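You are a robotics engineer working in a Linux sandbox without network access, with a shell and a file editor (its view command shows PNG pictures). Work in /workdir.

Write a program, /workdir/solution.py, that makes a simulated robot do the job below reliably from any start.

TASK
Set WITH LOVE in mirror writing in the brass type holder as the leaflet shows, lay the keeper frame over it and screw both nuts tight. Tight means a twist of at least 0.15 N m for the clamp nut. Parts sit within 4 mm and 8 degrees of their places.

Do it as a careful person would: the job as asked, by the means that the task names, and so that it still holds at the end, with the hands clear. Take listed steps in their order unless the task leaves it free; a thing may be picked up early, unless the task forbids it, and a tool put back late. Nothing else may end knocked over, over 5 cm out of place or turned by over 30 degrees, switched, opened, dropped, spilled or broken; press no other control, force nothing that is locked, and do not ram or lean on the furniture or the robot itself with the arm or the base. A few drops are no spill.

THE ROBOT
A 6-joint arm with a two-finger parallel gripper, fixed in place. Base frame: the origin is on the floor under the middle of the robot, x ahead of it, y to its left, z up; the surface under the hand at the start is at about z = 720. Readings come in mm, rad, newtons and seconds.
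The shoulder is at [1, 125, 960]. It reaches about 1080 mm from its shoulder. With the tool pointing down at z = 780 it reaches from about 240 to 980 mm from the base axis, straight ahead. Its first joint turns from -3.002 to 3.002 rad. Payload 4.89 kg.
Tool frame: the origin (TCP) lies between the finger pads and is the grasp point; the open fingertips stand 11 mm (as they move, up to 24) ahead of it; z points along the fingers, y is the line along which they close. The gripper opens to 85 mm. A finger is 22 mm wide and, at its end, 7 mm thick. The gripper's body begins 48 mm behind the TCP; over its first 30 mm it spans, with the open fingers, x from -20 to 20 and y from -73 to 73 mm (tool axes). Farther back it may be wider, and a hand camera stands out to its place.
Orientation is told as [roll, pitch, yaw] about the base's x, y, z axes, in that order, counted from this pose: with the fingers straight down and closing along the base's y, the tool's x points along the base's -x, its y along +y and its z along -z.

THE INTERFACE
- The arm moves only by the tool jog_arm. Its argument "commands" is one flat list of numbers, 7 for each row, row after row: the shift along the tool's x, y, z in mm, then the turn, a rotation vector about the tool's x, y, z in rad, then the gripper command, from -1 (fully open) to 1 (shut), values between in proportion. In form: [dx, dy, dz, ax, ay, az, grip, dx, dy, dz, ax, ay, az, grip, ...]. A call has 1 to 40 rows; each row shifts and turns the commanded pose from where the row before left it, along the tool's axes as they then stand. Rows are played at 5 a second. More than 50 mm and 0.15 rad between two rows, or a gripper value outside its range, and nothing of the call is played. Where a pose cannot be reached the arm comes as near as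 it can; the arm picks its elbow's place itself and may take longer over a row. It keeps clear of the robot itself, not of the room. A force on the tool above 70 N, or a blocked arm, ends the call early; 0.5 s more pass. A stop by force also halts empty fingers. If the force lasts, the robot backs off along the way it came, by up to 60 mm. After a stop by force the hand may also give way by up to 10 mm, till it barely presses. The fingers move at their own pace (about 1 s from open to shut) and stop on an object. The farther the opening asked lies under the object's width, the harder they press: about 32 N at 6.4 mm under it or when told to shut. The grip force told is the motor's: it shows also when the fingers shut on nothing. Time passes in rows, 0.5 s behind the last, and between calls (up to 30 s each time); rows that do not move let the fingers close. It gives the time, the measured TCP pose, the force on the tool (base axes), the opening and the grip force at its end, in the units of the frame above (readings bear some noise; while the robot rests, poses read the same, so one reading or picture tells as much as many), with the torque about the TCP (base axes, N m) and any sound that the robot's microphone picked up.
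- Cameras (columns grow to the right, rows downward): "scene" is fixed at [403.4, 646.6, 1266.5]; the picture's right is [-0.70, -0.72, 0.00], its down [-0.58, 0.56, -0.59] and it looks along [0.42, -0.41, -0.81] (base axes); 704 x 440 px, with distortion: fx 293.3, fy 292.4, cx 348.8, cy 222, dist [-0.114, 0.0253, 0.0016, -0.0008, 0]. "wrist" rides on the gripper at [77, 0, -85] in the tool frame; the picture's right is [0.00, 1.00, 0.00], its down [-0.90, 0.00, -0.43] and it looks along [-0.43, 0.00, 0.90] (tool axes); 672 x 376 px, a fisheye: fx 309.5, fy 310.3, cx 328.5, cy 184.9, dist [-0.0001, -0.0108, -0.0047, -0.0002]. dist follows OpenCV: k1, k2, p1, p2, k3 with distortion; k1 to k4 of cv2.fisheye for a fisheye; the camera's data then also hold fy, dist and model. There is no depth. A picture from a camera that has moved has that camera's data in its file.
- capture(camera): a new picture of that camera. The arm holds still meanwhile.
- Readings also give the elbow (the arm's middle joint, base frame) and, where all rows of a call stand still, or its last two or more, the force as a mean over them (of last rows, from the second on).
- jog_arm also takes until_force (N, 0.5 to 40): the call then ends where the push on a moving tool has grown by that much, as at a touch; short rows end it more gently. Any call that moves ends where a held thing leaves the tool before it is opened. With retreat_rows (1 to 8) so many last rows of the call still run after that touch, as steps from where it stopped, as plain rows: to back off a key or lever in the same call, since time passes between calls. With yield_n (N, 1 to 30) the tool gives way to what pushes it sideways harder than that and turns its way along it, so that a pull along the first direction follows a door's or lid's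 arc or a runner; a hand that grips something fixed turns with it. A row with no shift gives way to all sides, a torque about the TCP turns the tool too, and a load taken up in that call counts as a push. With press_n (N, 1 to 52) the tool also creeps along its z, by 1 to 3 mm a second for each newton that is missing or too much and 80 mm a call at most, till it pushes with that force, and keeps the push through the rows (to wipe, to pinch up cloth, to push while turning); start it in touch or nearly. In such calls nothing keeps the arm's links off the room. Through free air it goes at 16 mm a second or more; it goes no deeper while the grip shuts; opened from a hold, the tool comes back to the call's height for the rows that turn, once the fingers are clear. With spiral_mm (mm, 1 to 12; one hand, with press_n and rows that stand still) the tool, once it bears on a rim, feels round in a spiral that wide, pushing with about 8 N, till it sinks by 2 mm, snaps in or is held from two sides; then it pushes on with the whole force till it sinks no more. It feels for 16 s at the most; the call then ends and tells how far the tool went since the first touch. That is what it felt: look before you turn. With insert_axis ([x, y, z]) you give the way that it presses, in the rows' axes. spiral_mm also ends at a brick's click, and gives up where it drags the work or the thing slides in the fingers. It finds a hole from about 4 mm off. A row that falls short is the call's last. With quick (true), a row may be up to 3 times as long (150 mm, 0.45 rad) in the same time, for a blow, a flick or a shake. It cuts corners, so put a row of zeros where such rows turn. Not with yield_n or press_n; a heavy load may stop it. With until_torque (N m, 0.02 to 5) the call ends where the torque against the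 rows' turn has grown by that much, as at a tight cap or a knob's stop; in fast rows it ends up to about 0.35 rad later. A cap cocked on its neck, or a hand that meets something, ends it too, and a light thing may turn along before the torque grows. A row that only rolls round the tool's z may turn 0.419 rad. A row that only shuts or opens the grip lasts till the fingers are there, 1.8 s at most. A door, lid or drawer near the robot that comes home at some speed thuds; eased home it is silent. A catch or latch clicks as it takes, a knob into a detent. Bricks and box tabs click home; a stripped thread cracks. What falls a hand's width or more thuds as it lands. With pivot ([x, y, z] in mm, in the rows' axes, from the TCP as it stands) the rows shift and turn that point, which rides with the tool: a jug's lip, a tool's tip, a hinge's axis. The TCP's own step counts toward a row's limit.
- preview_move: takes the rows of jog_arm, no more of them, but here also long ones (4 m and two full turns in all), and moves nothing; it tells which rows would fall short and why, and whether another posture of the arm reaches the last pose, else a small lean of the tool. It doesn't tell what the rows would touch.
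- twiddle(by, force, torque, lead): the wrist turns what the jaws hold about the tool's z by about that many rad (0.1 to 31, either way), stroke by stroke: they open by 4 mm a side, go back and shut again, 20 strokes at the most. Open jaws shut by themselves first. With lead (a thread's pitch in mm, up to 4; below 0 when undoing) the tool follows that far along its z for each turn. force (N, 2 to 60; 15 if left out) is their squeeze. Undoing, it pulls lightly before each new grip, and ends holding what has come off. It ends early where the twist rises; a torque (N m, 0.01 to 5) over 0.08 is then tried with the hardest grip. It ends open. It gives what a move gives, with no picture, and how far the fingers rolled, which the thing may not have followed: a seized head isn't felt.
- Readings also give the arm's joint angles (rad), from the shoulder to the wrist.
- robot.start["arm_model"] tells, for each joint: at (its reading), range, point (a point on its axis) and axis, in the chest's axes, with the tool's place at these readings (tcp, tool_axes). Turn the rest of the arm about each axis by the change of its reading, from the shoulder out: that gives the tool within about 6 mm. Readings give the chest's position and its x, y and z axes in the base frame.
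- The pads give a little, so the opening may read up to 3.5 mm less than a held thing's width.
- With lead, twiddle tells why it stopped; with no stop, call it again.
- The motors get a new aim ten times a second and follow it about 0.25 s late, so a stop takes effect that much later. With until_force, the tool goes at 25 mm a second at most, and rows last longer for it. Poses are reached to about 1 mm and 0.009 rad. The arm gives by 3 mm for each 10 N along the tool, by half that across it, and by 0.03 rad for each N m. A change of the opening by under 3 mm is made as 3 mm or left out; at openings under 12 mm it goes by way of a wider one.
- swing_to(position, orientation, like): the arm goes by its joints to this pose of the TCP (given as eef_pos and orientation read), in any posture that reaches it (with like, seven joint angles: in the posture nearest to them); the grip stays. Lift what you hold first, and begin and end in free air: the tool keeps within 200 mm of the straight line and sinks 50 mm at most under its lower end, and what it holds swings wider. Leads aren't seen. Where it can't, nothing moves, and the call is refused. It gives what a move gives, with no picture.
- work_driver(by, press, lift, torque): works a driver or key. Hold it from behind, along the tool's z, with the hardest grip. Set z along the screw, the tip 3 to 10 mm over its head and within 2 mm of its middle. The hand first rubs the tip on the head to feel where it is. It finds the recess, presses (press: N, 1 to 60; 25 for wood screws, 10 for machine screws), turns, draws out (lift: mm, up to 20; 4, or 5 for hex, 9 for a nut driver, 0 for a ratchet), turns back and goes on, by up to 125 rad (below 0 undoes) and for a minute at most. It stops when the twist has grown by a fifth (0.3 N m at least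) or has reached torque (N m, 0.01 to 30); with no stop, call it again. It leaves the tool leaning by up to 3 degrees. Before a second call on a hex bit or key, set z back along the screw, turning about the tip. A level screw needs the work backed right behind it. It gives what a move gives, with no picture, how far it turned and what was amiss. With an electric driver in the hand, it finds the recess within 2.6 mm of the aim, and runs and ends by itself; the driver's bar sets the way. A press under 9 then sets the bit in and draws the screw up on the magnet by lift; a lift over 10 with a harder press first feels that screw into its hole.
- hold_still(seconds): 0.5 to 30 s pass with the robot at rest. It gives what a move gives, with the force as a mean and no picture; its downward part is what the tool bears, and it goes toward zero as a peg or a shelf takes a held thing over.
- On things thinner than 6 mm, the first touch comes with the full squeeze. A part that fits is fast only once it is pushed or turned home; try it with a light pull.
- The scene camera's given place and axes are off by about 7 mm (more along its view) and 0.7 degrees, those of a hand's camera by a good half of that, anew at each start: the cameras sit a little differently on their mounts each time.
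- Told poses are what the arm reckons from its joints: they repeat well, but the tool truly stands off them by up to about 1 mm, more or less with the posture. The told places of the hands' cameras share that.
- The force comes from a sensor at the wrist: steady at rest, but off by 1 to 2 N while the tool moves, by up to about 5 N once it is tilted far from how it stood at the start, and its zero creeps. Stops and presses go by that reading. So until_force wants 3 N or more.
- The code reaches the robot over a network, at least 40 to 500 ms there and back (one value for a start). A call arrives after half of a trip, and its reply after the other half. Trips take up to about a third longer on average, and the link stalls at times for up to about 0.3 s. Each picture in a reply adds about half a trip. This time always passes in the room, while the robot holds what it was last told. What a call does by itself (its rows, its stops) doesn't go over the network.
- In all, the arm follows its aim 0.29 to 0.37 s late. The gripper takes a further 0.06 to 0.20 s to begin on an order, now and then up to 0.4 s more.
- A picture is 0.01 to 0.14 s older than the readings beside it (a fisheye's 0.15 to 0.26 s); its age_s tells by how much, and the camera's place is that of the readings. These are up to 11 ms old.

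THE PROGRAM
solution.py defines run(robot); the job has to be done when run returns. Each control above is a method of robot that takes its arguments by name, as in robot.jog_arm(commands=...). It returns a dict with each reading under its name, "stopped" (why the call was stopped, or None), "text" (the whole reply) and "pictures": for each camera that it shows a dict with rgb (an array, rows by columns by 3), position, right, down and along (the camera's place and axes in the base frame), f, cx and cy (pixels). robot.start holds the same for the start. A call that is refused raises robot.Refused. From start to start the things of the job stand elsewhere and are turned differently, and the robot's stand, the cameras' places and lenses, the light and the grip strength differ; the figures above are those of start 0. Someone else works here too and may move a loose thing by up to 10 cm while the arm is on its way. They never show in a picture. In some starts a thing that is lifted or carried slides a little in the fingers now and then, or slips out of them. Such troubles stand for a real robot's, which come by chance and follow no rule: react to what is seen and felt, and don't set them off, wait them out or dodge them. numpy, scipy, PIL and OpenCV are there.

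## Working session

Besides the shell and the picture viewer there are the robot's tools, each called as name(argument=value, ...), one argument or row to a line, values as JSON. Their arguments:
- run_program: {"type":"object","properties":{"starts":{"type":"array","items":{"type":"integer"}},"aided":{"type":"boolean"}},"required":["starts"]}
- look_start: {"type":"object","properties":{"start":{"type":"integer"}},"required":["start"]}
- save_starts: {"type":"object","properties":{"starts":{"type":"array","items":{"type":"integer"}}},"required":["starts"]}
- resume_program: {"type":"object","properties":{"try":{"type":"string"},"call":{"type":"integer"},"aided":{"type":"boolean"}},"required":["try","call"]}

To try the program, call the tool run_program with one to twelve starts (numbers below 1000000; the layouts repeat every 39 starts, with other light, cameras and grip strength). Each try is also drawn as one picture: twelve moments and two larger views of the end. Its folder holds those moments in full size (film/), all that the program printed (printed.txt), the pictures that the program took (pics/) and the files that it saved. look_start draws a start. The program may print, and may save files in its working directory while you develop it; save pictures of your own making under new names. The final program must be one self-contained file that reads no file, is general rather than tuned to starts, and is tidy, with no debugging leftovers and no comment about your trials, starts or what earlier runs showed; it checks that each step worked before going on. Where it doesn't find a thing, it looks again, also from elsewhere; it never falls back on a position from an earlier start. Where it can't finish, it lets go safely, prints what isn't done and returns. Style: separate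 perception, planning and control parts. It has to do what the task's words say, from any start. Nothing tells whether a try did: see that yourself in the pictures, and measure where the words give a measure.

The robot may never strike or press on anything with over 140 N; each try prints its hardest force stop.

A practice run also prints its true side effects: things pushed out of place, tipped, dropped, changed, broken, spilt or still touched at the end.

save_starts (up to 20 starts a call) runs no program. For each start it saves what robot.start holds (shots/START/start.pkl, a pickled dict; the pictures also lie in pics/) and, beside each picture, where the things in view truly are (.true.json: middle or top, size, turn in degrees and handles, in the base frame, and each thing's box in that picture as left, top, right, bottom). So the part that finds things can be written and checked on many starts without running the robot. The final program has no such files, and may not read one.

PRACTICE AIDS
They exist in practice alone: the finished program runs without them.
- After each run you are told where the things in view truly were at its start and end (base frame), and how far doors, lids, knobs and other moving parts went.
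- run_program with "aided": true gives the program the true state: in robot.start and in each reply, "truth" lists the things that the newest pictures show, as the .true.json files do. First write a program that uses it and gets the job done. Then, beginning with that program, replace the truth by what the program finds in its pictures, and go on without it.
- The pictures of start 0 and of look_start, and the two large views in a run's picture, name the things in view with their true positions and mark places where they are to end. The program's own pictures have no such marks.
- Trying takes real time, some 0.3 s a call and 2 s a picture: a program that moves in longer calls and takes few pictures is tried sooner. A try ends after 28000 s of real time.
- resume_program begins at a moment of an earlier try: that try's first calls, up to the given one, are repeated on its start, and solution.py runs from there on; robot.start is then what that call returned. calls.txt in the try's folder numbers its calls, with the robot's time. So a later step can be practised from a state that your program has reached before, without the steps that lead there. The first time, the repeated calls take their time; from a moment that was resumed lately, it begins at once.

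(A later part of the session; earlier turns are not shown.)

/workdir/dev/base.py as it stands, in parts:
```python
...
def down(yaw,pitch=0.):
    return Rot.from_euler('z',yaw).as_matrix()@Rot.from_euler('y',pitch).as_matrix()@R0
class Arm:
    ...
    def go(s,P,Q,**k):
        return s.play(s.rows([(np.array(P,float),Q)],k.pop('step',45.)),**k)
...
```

View /workdir/v.png

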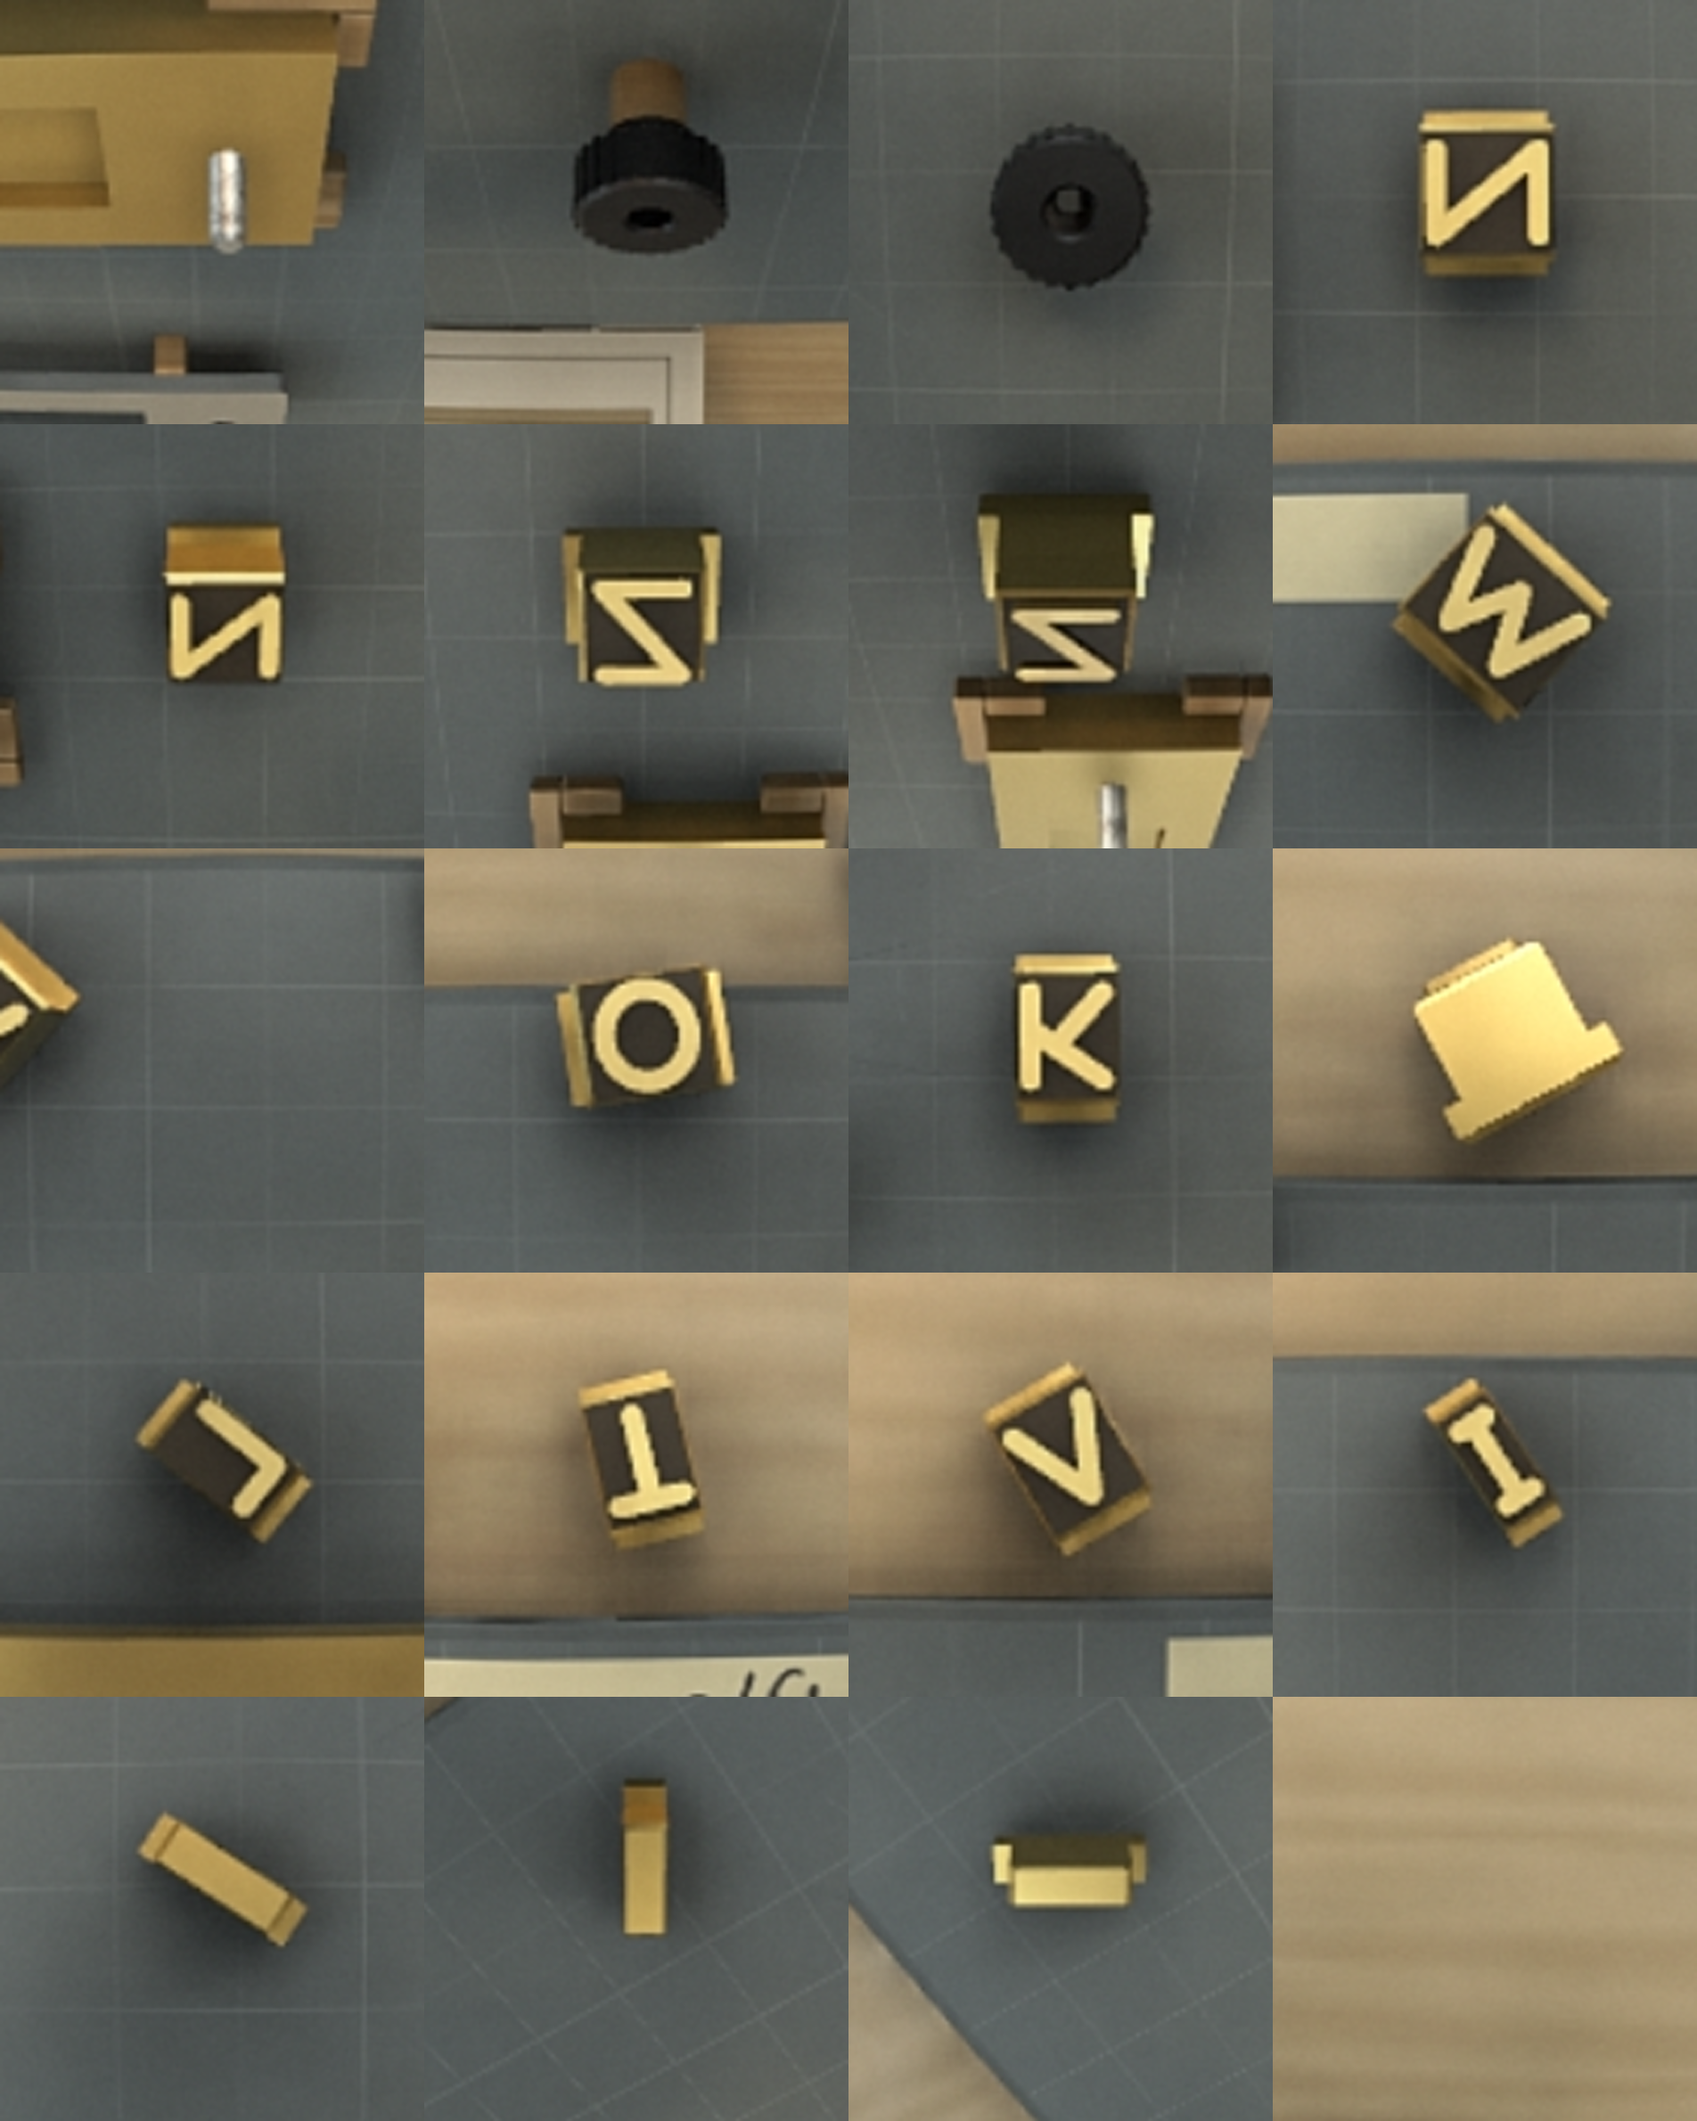

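View /workdir/v2.png

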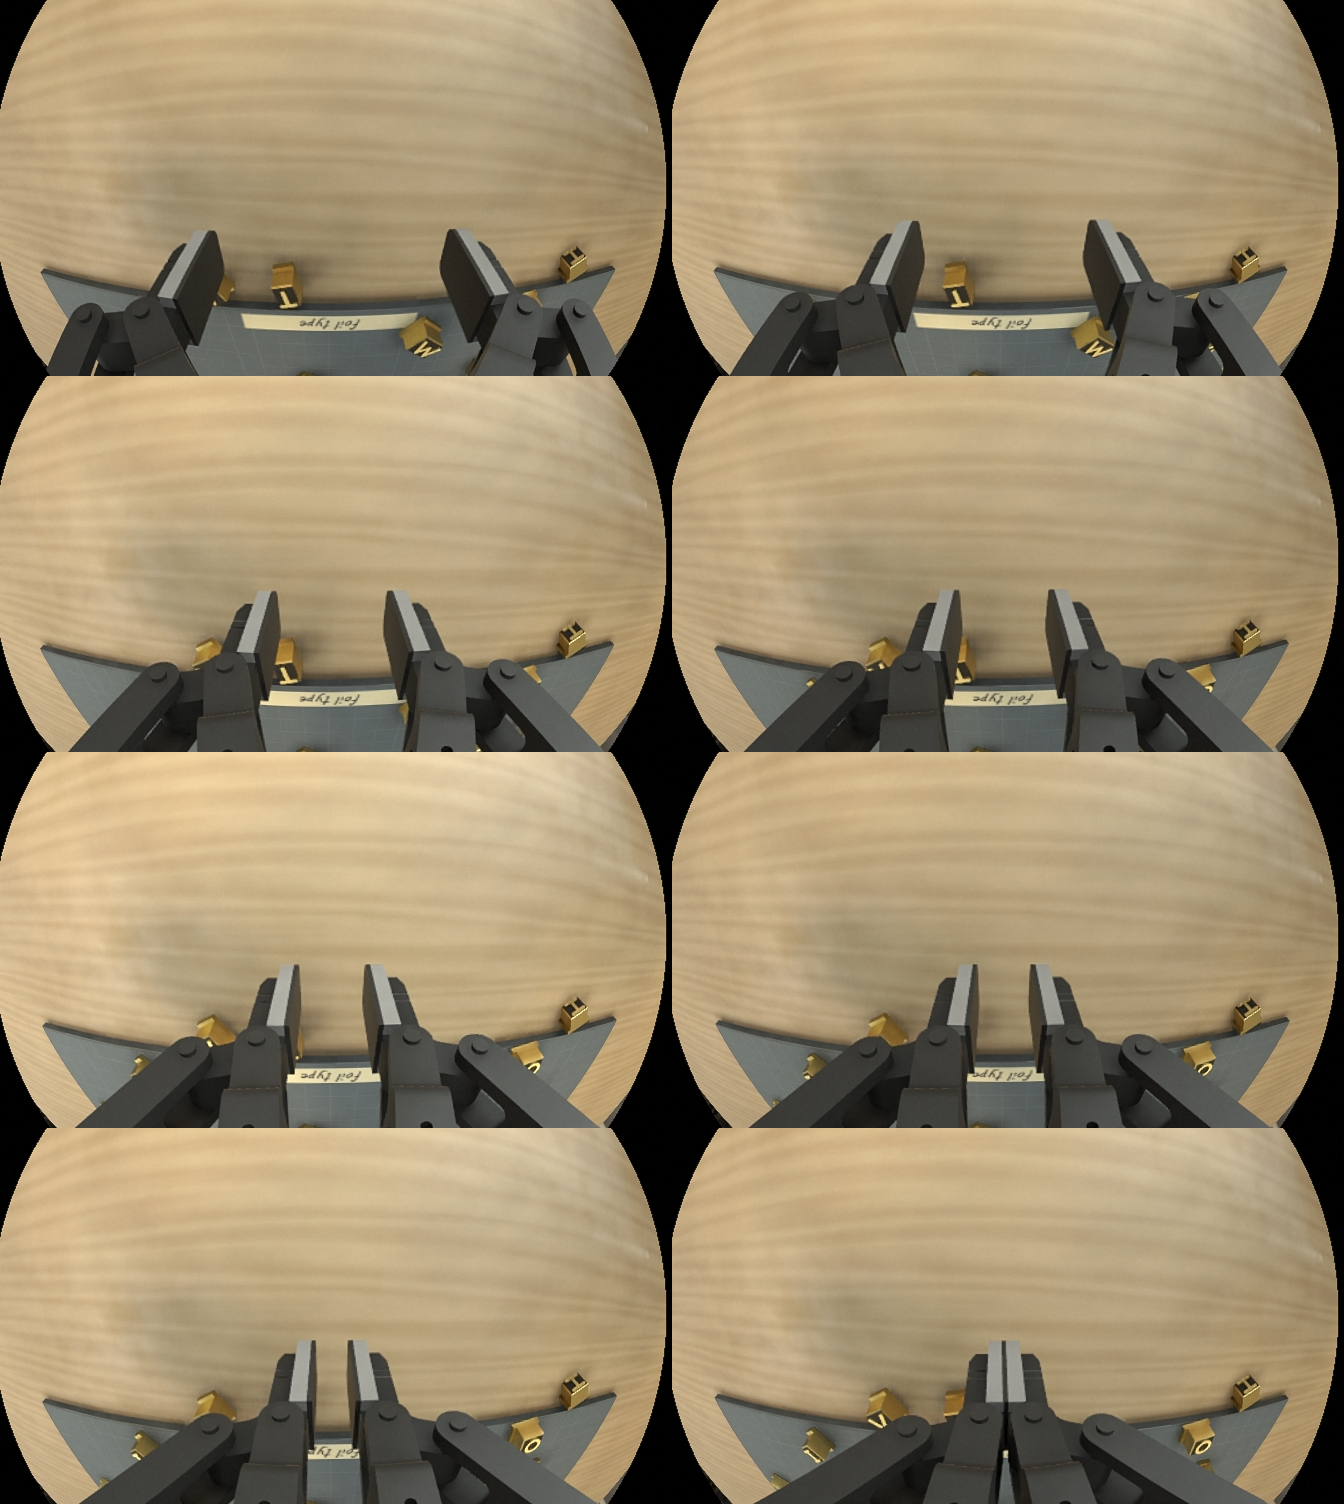

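```bash
cd /workdir; cat > dev/vis0.py <<'E'
import numpy as np, cv2, pickle
from scipy.spatial.transform import Rotation as Rot
from scipy.optimize import least_squares
from scipy.ndimage import map_coordinates
def cam_of(pic,m):
    C=np.stack([pic['right'],pic['down'],pic['along']],1); u,_,vt=np.linalg.svd(C); C=u@vt
    return pic['position']+C@m[:3], C@Rot.from_rotvec(m[3:6]).as_matrix()
def proj(pic,m,P):
    o,C=cam_of(pic,m); q=(P-o)@C
    r=np.hypot(q[...,0],q[...,1])+1e-9; t=np.arctan2(r,q[...,2]); k=pic['dist']
    d=t*(1+k[0]*t**2+k[1]*t**4+k[2]*t**6+k[3]*t**8)/r
    s=1+(m[6] if len(m)>6 else 0)
    return np.stack([pic['cx']+s*pic['f']*d*q[...,0],pic['cy']+s*pic['fy']*d*q[...,1]],-1)
def samp(img,uv):
    sh=uv.shape[:-1]; uv=uv.reshape(-1,2)
    return np.stack([map_coordinates(img[...,c].astype(np.float32),[uv[:,1],uv[:,0]],order=1,mode='nearest') for c in range(3)],-1).reshape(sh+(3,))
def Rz(a): return Rot.from_euler('z',a).as_matrix()
def seg(a,b,step=2.,trim=1.5):
    a=np.array(a,float);b=np.array(b,float);L=np.linalg.norm(b-a);t=(b-a)/L
    return a,b,t,L
def find(pic,m,P,T,reach):
    uv=proj(pic,m,P); t=proj(pic,m,P+.3*T)-uv; t/=np.linalg.norm(t,axis=1)[:,None]; n=np.stack([-t[:,1],t[:,0]],1)
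    s=np.arange(-reach-1,reach+1.01,.25)
    pr=sum(samp(pic['rgb'],uv[:,None]+s[None,:,None]*n[:,None]+k*t[:,None]) for k in(-1,0,1))/3
    from scipy.ndimage import gaussian_filter1d
    g=np.linalg.norm(gaussian_filter1d(pr,2.5,axis=1,order=1),axis=2)*4
    i=np.argmax(g[:,4:-4],1)+4; r=np.arange(len(i)); a,b,c=g[r,i-1],g[r,i],g[r,i+1]
    ok=(b>=a)&(b>=c)&(b>2.5)&(uv[:,0]>5)&(uv[:,0]<666)&(uv[:,1]>4)&(uv[:,1]<372)
    ok&=~((uv[:,1]>222)&(np.abs(uv[:,0]-332)>100))
    d=s[i]+.25*.5*(a-c)/np.minimum(a-2*b+c,-1e-6)
    return uv+d[:,None]*n,n,ok
def rect(a,b,z,n=(30,8),f=.93):
    P=[];T=[]
    for s in(-1,1):
        for u in np.linspace(-f,f,n[0]): P.append([u*a,s*b,z]);T.append([1,0,0])
        for u in np.linspace(-f*.9,f*.9,n[1]): P.append([s*a,u*b,z]);T.append([0,1,0])
    return np.array(P),np.array(T,float)
def ortho(pic,m,c,R,w,h,res):
    X,Y=np.meshgrid(np.arange(-w,w+1e-6,res),np.arange(h,-h-1e-6,-res))
    uv=proj(pic,m,c+X[...,None]*R[:,0]+Y[...,None]*R[:,1]).astype(np.float32)
    return cv2.remap(pic['rgb'],uv[...,0],uv[...,1],cv2.INTER_CUBIC)
E
cat > dev/geo1.py <<'E'
import sys;sys.path.insert(0,'dev')
from vis0 import *
np.set_printoptions(precision=3,suppress=True,linewidth=200)
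L=pickle.load(open('runs/005_start0/geo.pkl','rb'))
pics=[l['pic'] for l in L[:15]]
x=np.array([0,0,0,0,0,0,0, 597.6,527,745,-np.pi/4, 102,25,65,13.5])
def model(x):
    P1,T1=rect(x[11],x[12],0);P2,T2=rect(x[13],x[14],0,(20,6))
    R=Rz(x[10]);return np.vstack([P1,P2])@R.T+x[7:10],np.vstack([T1,T2])@R.T
for reach in(7,5,3,2,1.5,1.2):
    P,T=model(x);obs=[find(p,x[:7],P,T,reach) for p in pics]
    def res(x,split=False):
        P,T=model(x);r=[((proj(p,x[:7],P)-u)*n).sum(1)[ok] for p,(u,n,ok) in zip(pics,obs)]
        return r if split else np.concatenate(r+[[x[6]*1e4]])
    x=least_squares(res,x,loss='cauchy',f_scale=max(.3,reach/5),x_scale='jac').x
    print(x,np.median(np.abs(res(x))))
print([round(float(np.median(np.abs(r))),2) for r in res(x,True)])
np.save('dev/m0.npy',x)
ims=[ortho(p,x[:7],x[7:10],Rz(x[10]),115,35,.25) for p in [pics[i] for i in(0,2,4,8,11,12,14)]]
cv2.imwrite('v.png',np.vstack(ims)[...,::-1])
E
python3 dev/geo1.py
```

```text
[ -1.311   2.13    6.329  -0.01    0.004   0.002   0.    597.461 527.327 744.26   -0.784 102.735  25.153  65.485  13.396] 0.4151904821345335
[ -1.836   2.514   7.798  -0.008   0.006   0.002   0.    597.376 527.322 743.722  -0.783 102.354  25.158  65.61   13.384] 0.23380919430333666
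[ -1.857   2.496   7.747  -0.009   0.006   0.002   0.    597.388 527.32  743.722  -0.783 102.358  25.167  65.634  13.394] 0.23124832225653374
[ -1.877   2.492   7.737  -0.009   0.006   0.002   0.    597.397 527.32  743.727  -0.783 102.353  25.167  65.636  13.396] 0.2283865123565123
[ -1.883   2.483   7.734  -0.009   0.006   0.002   0.    597.401 527.322 743.728  -0.783 102.351  25.166  65.635  13.397] 0.22902916310110985
[ -1.886   2.477   7.739  -0.009   0.006   0.002   0.    597.401 527.321 743.723  -0.783 102.352  25.166  65.634  13.397] 0.22818339981266733
[0.25, 0.24, 0.21, 0.13, 0.59, 0.2, 0.21, 0.41, 0.22, 0.14, 0.5, 0.29, 0.07, 0.23, 0.15]
```

View /workdir/v.png

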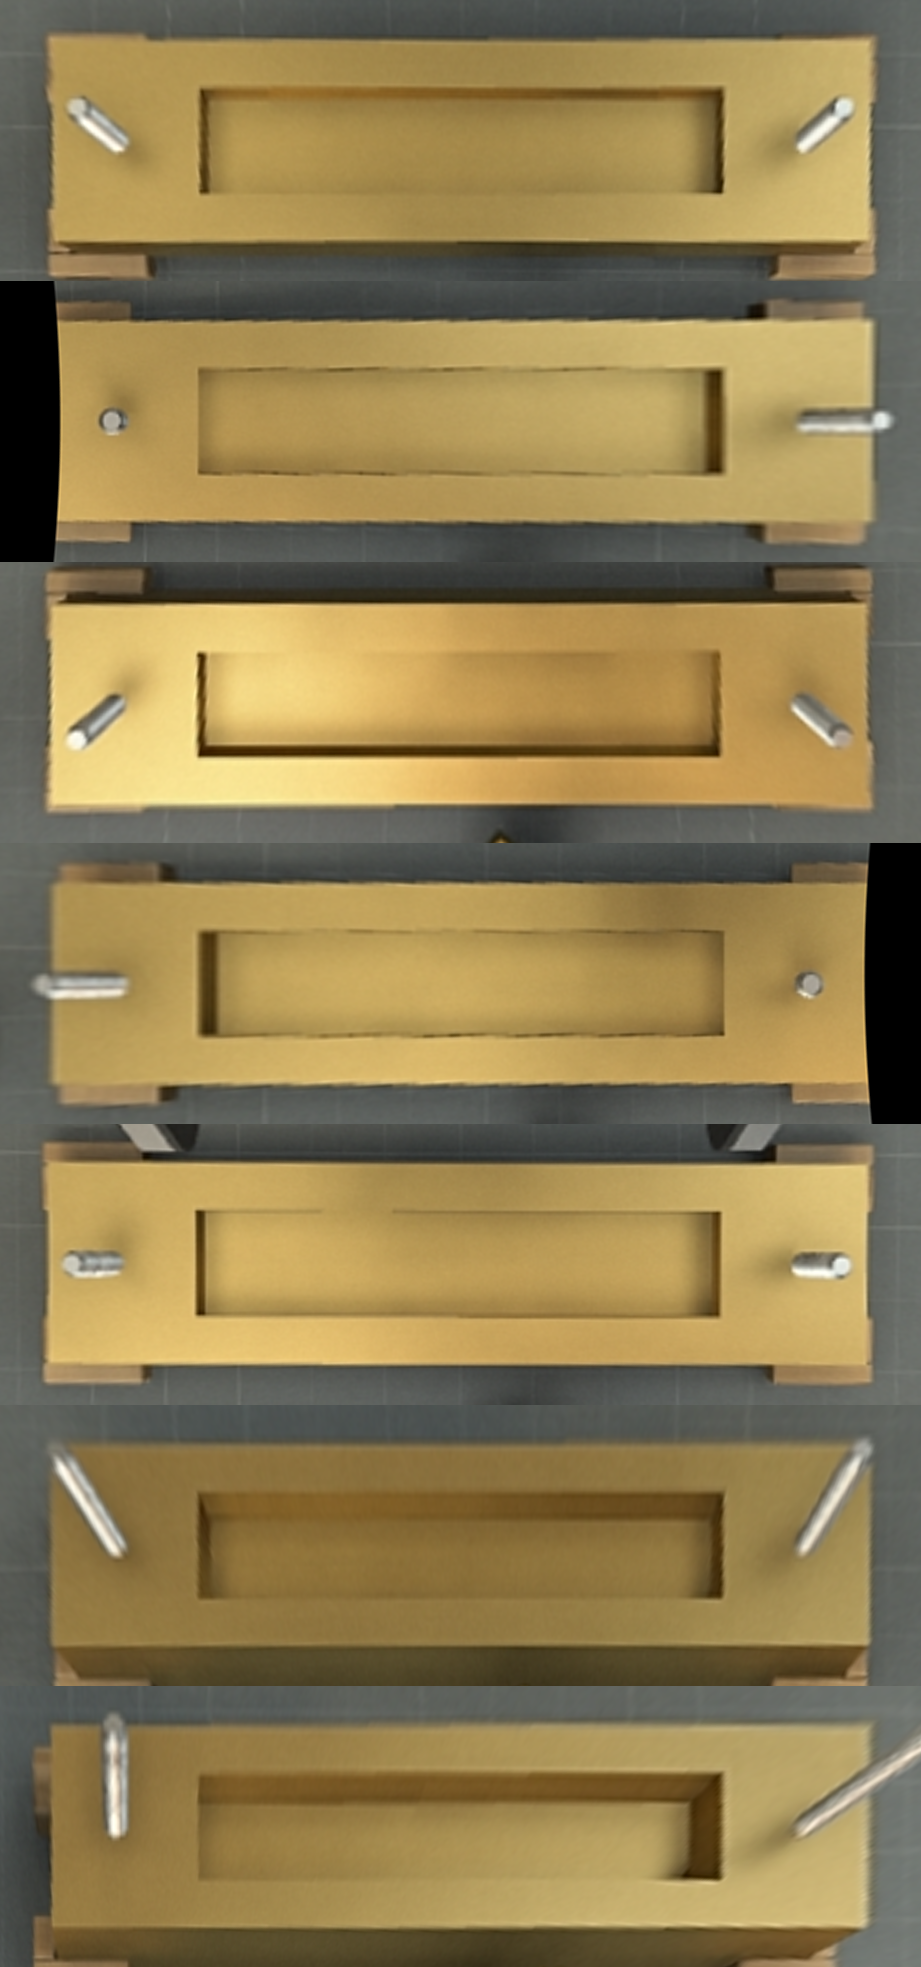

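```bash
cd /workdir; cat > dev/geo2.py <<'E'
import sys;sys.path.insert(0,'dev')
from vis0 import *
np.set_printoptions(precision=3,suppress=True,linewidth=200)
L=pickle.load(open('runs/005_start0/geo.pkl','rb')); m=np.load('dev/m0.npy')[:7]
def grid(im,w,h,res):
    im=im.copy()
    for v in range(-int(w)//5*5,int(w)+1,5):
        x=int(round((v+w)/res)); 
        if 0<=x<im.shape[1]: im[::4,x]=(255,0,0) if v==0 else (0,255,255)
    for v in range(-int(h)//5*5,int(h)+1,5):
        y=int(round((h-v)/res)); 
        if 0<=y<im.shape[0]: im[y,::4]=(255,0,0) if v==0 else (0,255,255)
    return im
S=[(19,484,626,753,-45),(23,460,489,753,92),(25,385,540,753,53),(26,403,615,753,-45),(28,573,478,753,-174),(29,494,383,743,-32),(30,533,348,743,166),(31,612,326,753,168),(32,760,322,746,11),(27,327,554,737,-38+0)]
ims=[grid(ortho(L[i]['pic'],m,np.array([x,y,z+.5]),Rz(np.radians(a)),17,17,.075),17,17,.075) for i,x,y,z,a in S]
ims+=[ims[0]*0]*2
cv2.imwrite('v.png',np.vstack([np.hstack(ims[k:k+4]) for k in(0,4,8)])[...,::-1])
# keeper
pics=[L[i]['pic'] for i in(15,16,13)]
x=np.array([675,605,745,-np.pi/4, 102,22,65,10.5])
def model(x):
    P1,T1=rect(x[4],x[5],0);P2,T2=rect(x[6],x[7],0,(20,6))
    R=Rz(x[3]);return np.vstack([P1,P2])@R.T+x[:3],np.vstack([T1,T2])@R.T
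for reach in(4,3,2,1.5,1.2):
    P,T=model(x);obs=[find(p,m,P,T,reach) for p in pics]
    def res(x):
        P,T=model(x);return np.concatenate([((proj(p,m,P)-u)*n).sum(1)[ok] for p,(u,n,ok) in zip(pics,obs)]+[[(x[4]-102.2)*100]])
    x=least_squares(res,x,loss='cauchy',f_scale=max(.3,reach/5),x_scale='jac').x
print(x,np.median(np.abs(res(x))))
ims=[grid(ortho(p,m,x[:3]+Rz(x[3])@[-75,0,0],Rz(x[3]),35,28,.1),35,28,.1) for p in pics[:2]]
cv2.imwrite('v2.png',np.hstack(ims)[...,::-1])
E
python3 dev/geo2.py
```

```text
[675.266 605.048 744.383  -0.782 102.843  22.402  66.368  10.621] 0.17891249459247877
```

View /workdir/v.png

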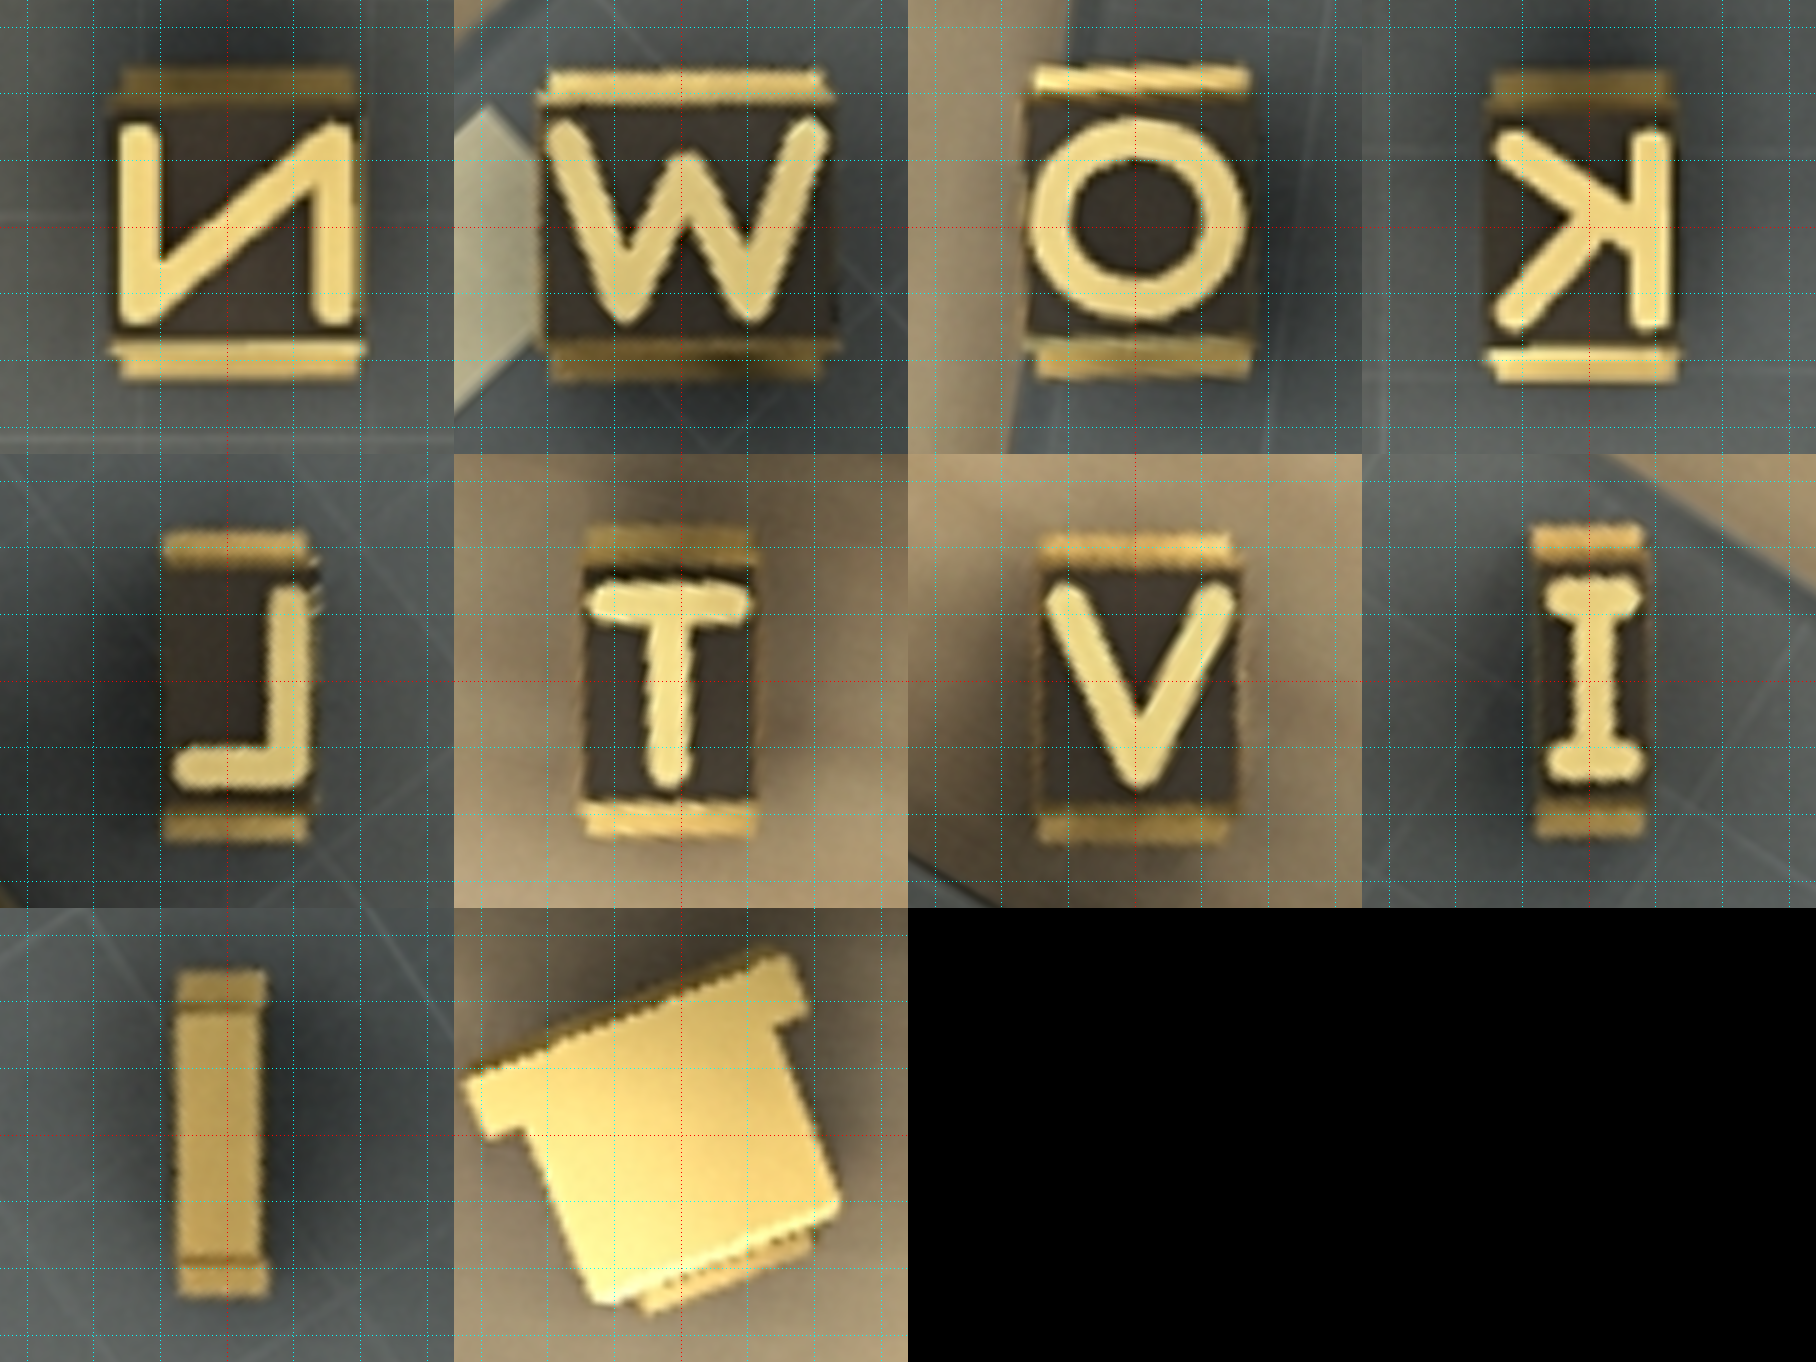

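View /workdir/v2.png

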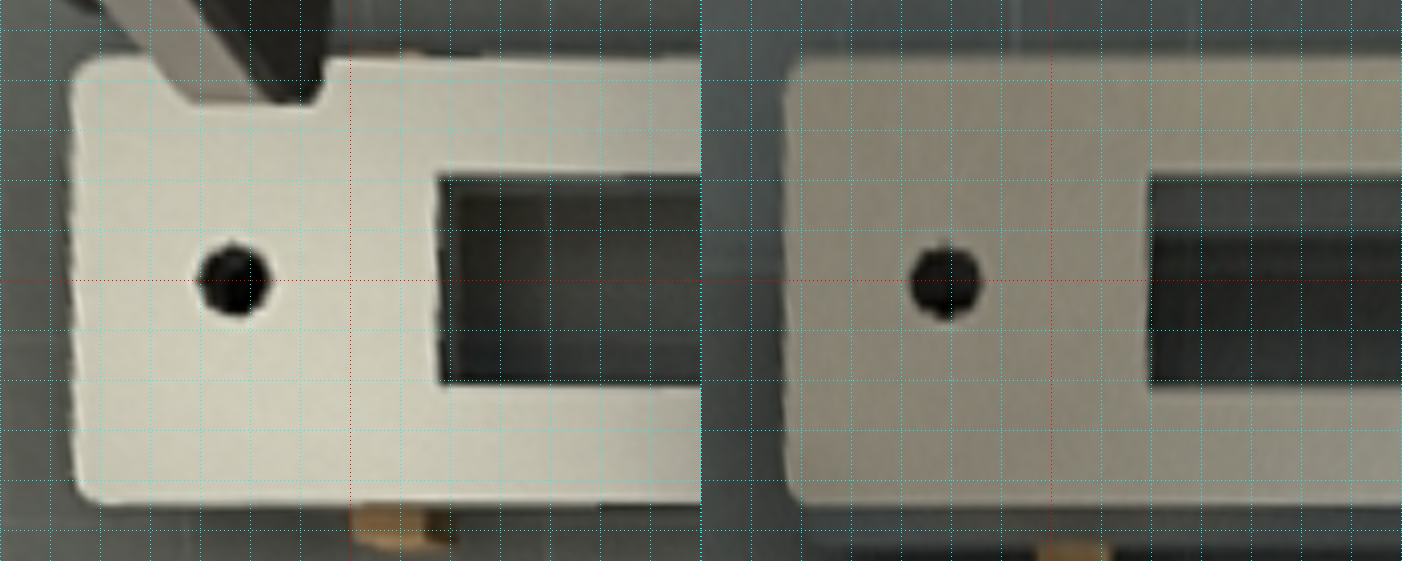

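```bash
cd /workdir; cat dev/base.py > solution.py; cat >> solution.py <<'E'
def run(robot):
    a=Arm(robot); log=[]; T={}
    def upd(r):
        for t in r['truth']['things'] if isinstance(r['truth'],dict) else r['truth']:
            T[t['name']]=t
    upd(robot.start)
    k=T['keeper frame']; ang=np.radians(k['yaw'])
    ex=np.array([np.cos(ang),np.sin(ang),0]); ey=np.array([-np.sin(ang),np.cos(ang),0])
    c=np.array(k['centre'][:2]+[0])-100*ey
    B=lambda x,y,z: c+x*ex+y*ey+[0,0,z]
    Y=ang+np.pi/2
    def look(tag,t,yaw,pitch,dist):
        r=a.look(t,Y+np.radians(yaw),pitch,dist); upd(r)
        log.append(dict(tag=tag,pic=r['pictures']['wrist'],p=a.p,R=a.R,j=a.last['joint angles'],w=a.last['grip_width'],truth=dict(T),board=(c,ang)))
    look('over',B(0,-40,730),0,0.445,420)
    look('holder',B(0,-10,745),0,0.445,190)
    look('holder',B(0,-10,745),0,0,190)
    look('holder',B(0,-10,745),-90,0,190)
    a.go(a.p,down(Y))
    look('holder',B(0,-10,745),90,0,190)
    for x in(-260,-130,0,130,260): look('survey',B(x,-55,730),0,0.22,240)
    for n,t in list(T.items()):
        if 'slug' in n and (t['tilt'] or 'spacer' in n):
            for yaw in(-100,0,100):
                look(n,np.array(T[n]['centre'],float),yaw,0,170)
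            a.go(a.p+[0,0,20],down(Y))
    pickle.dump(log,open('data.pkl','wb'))
E
```

```text
(no output)
```

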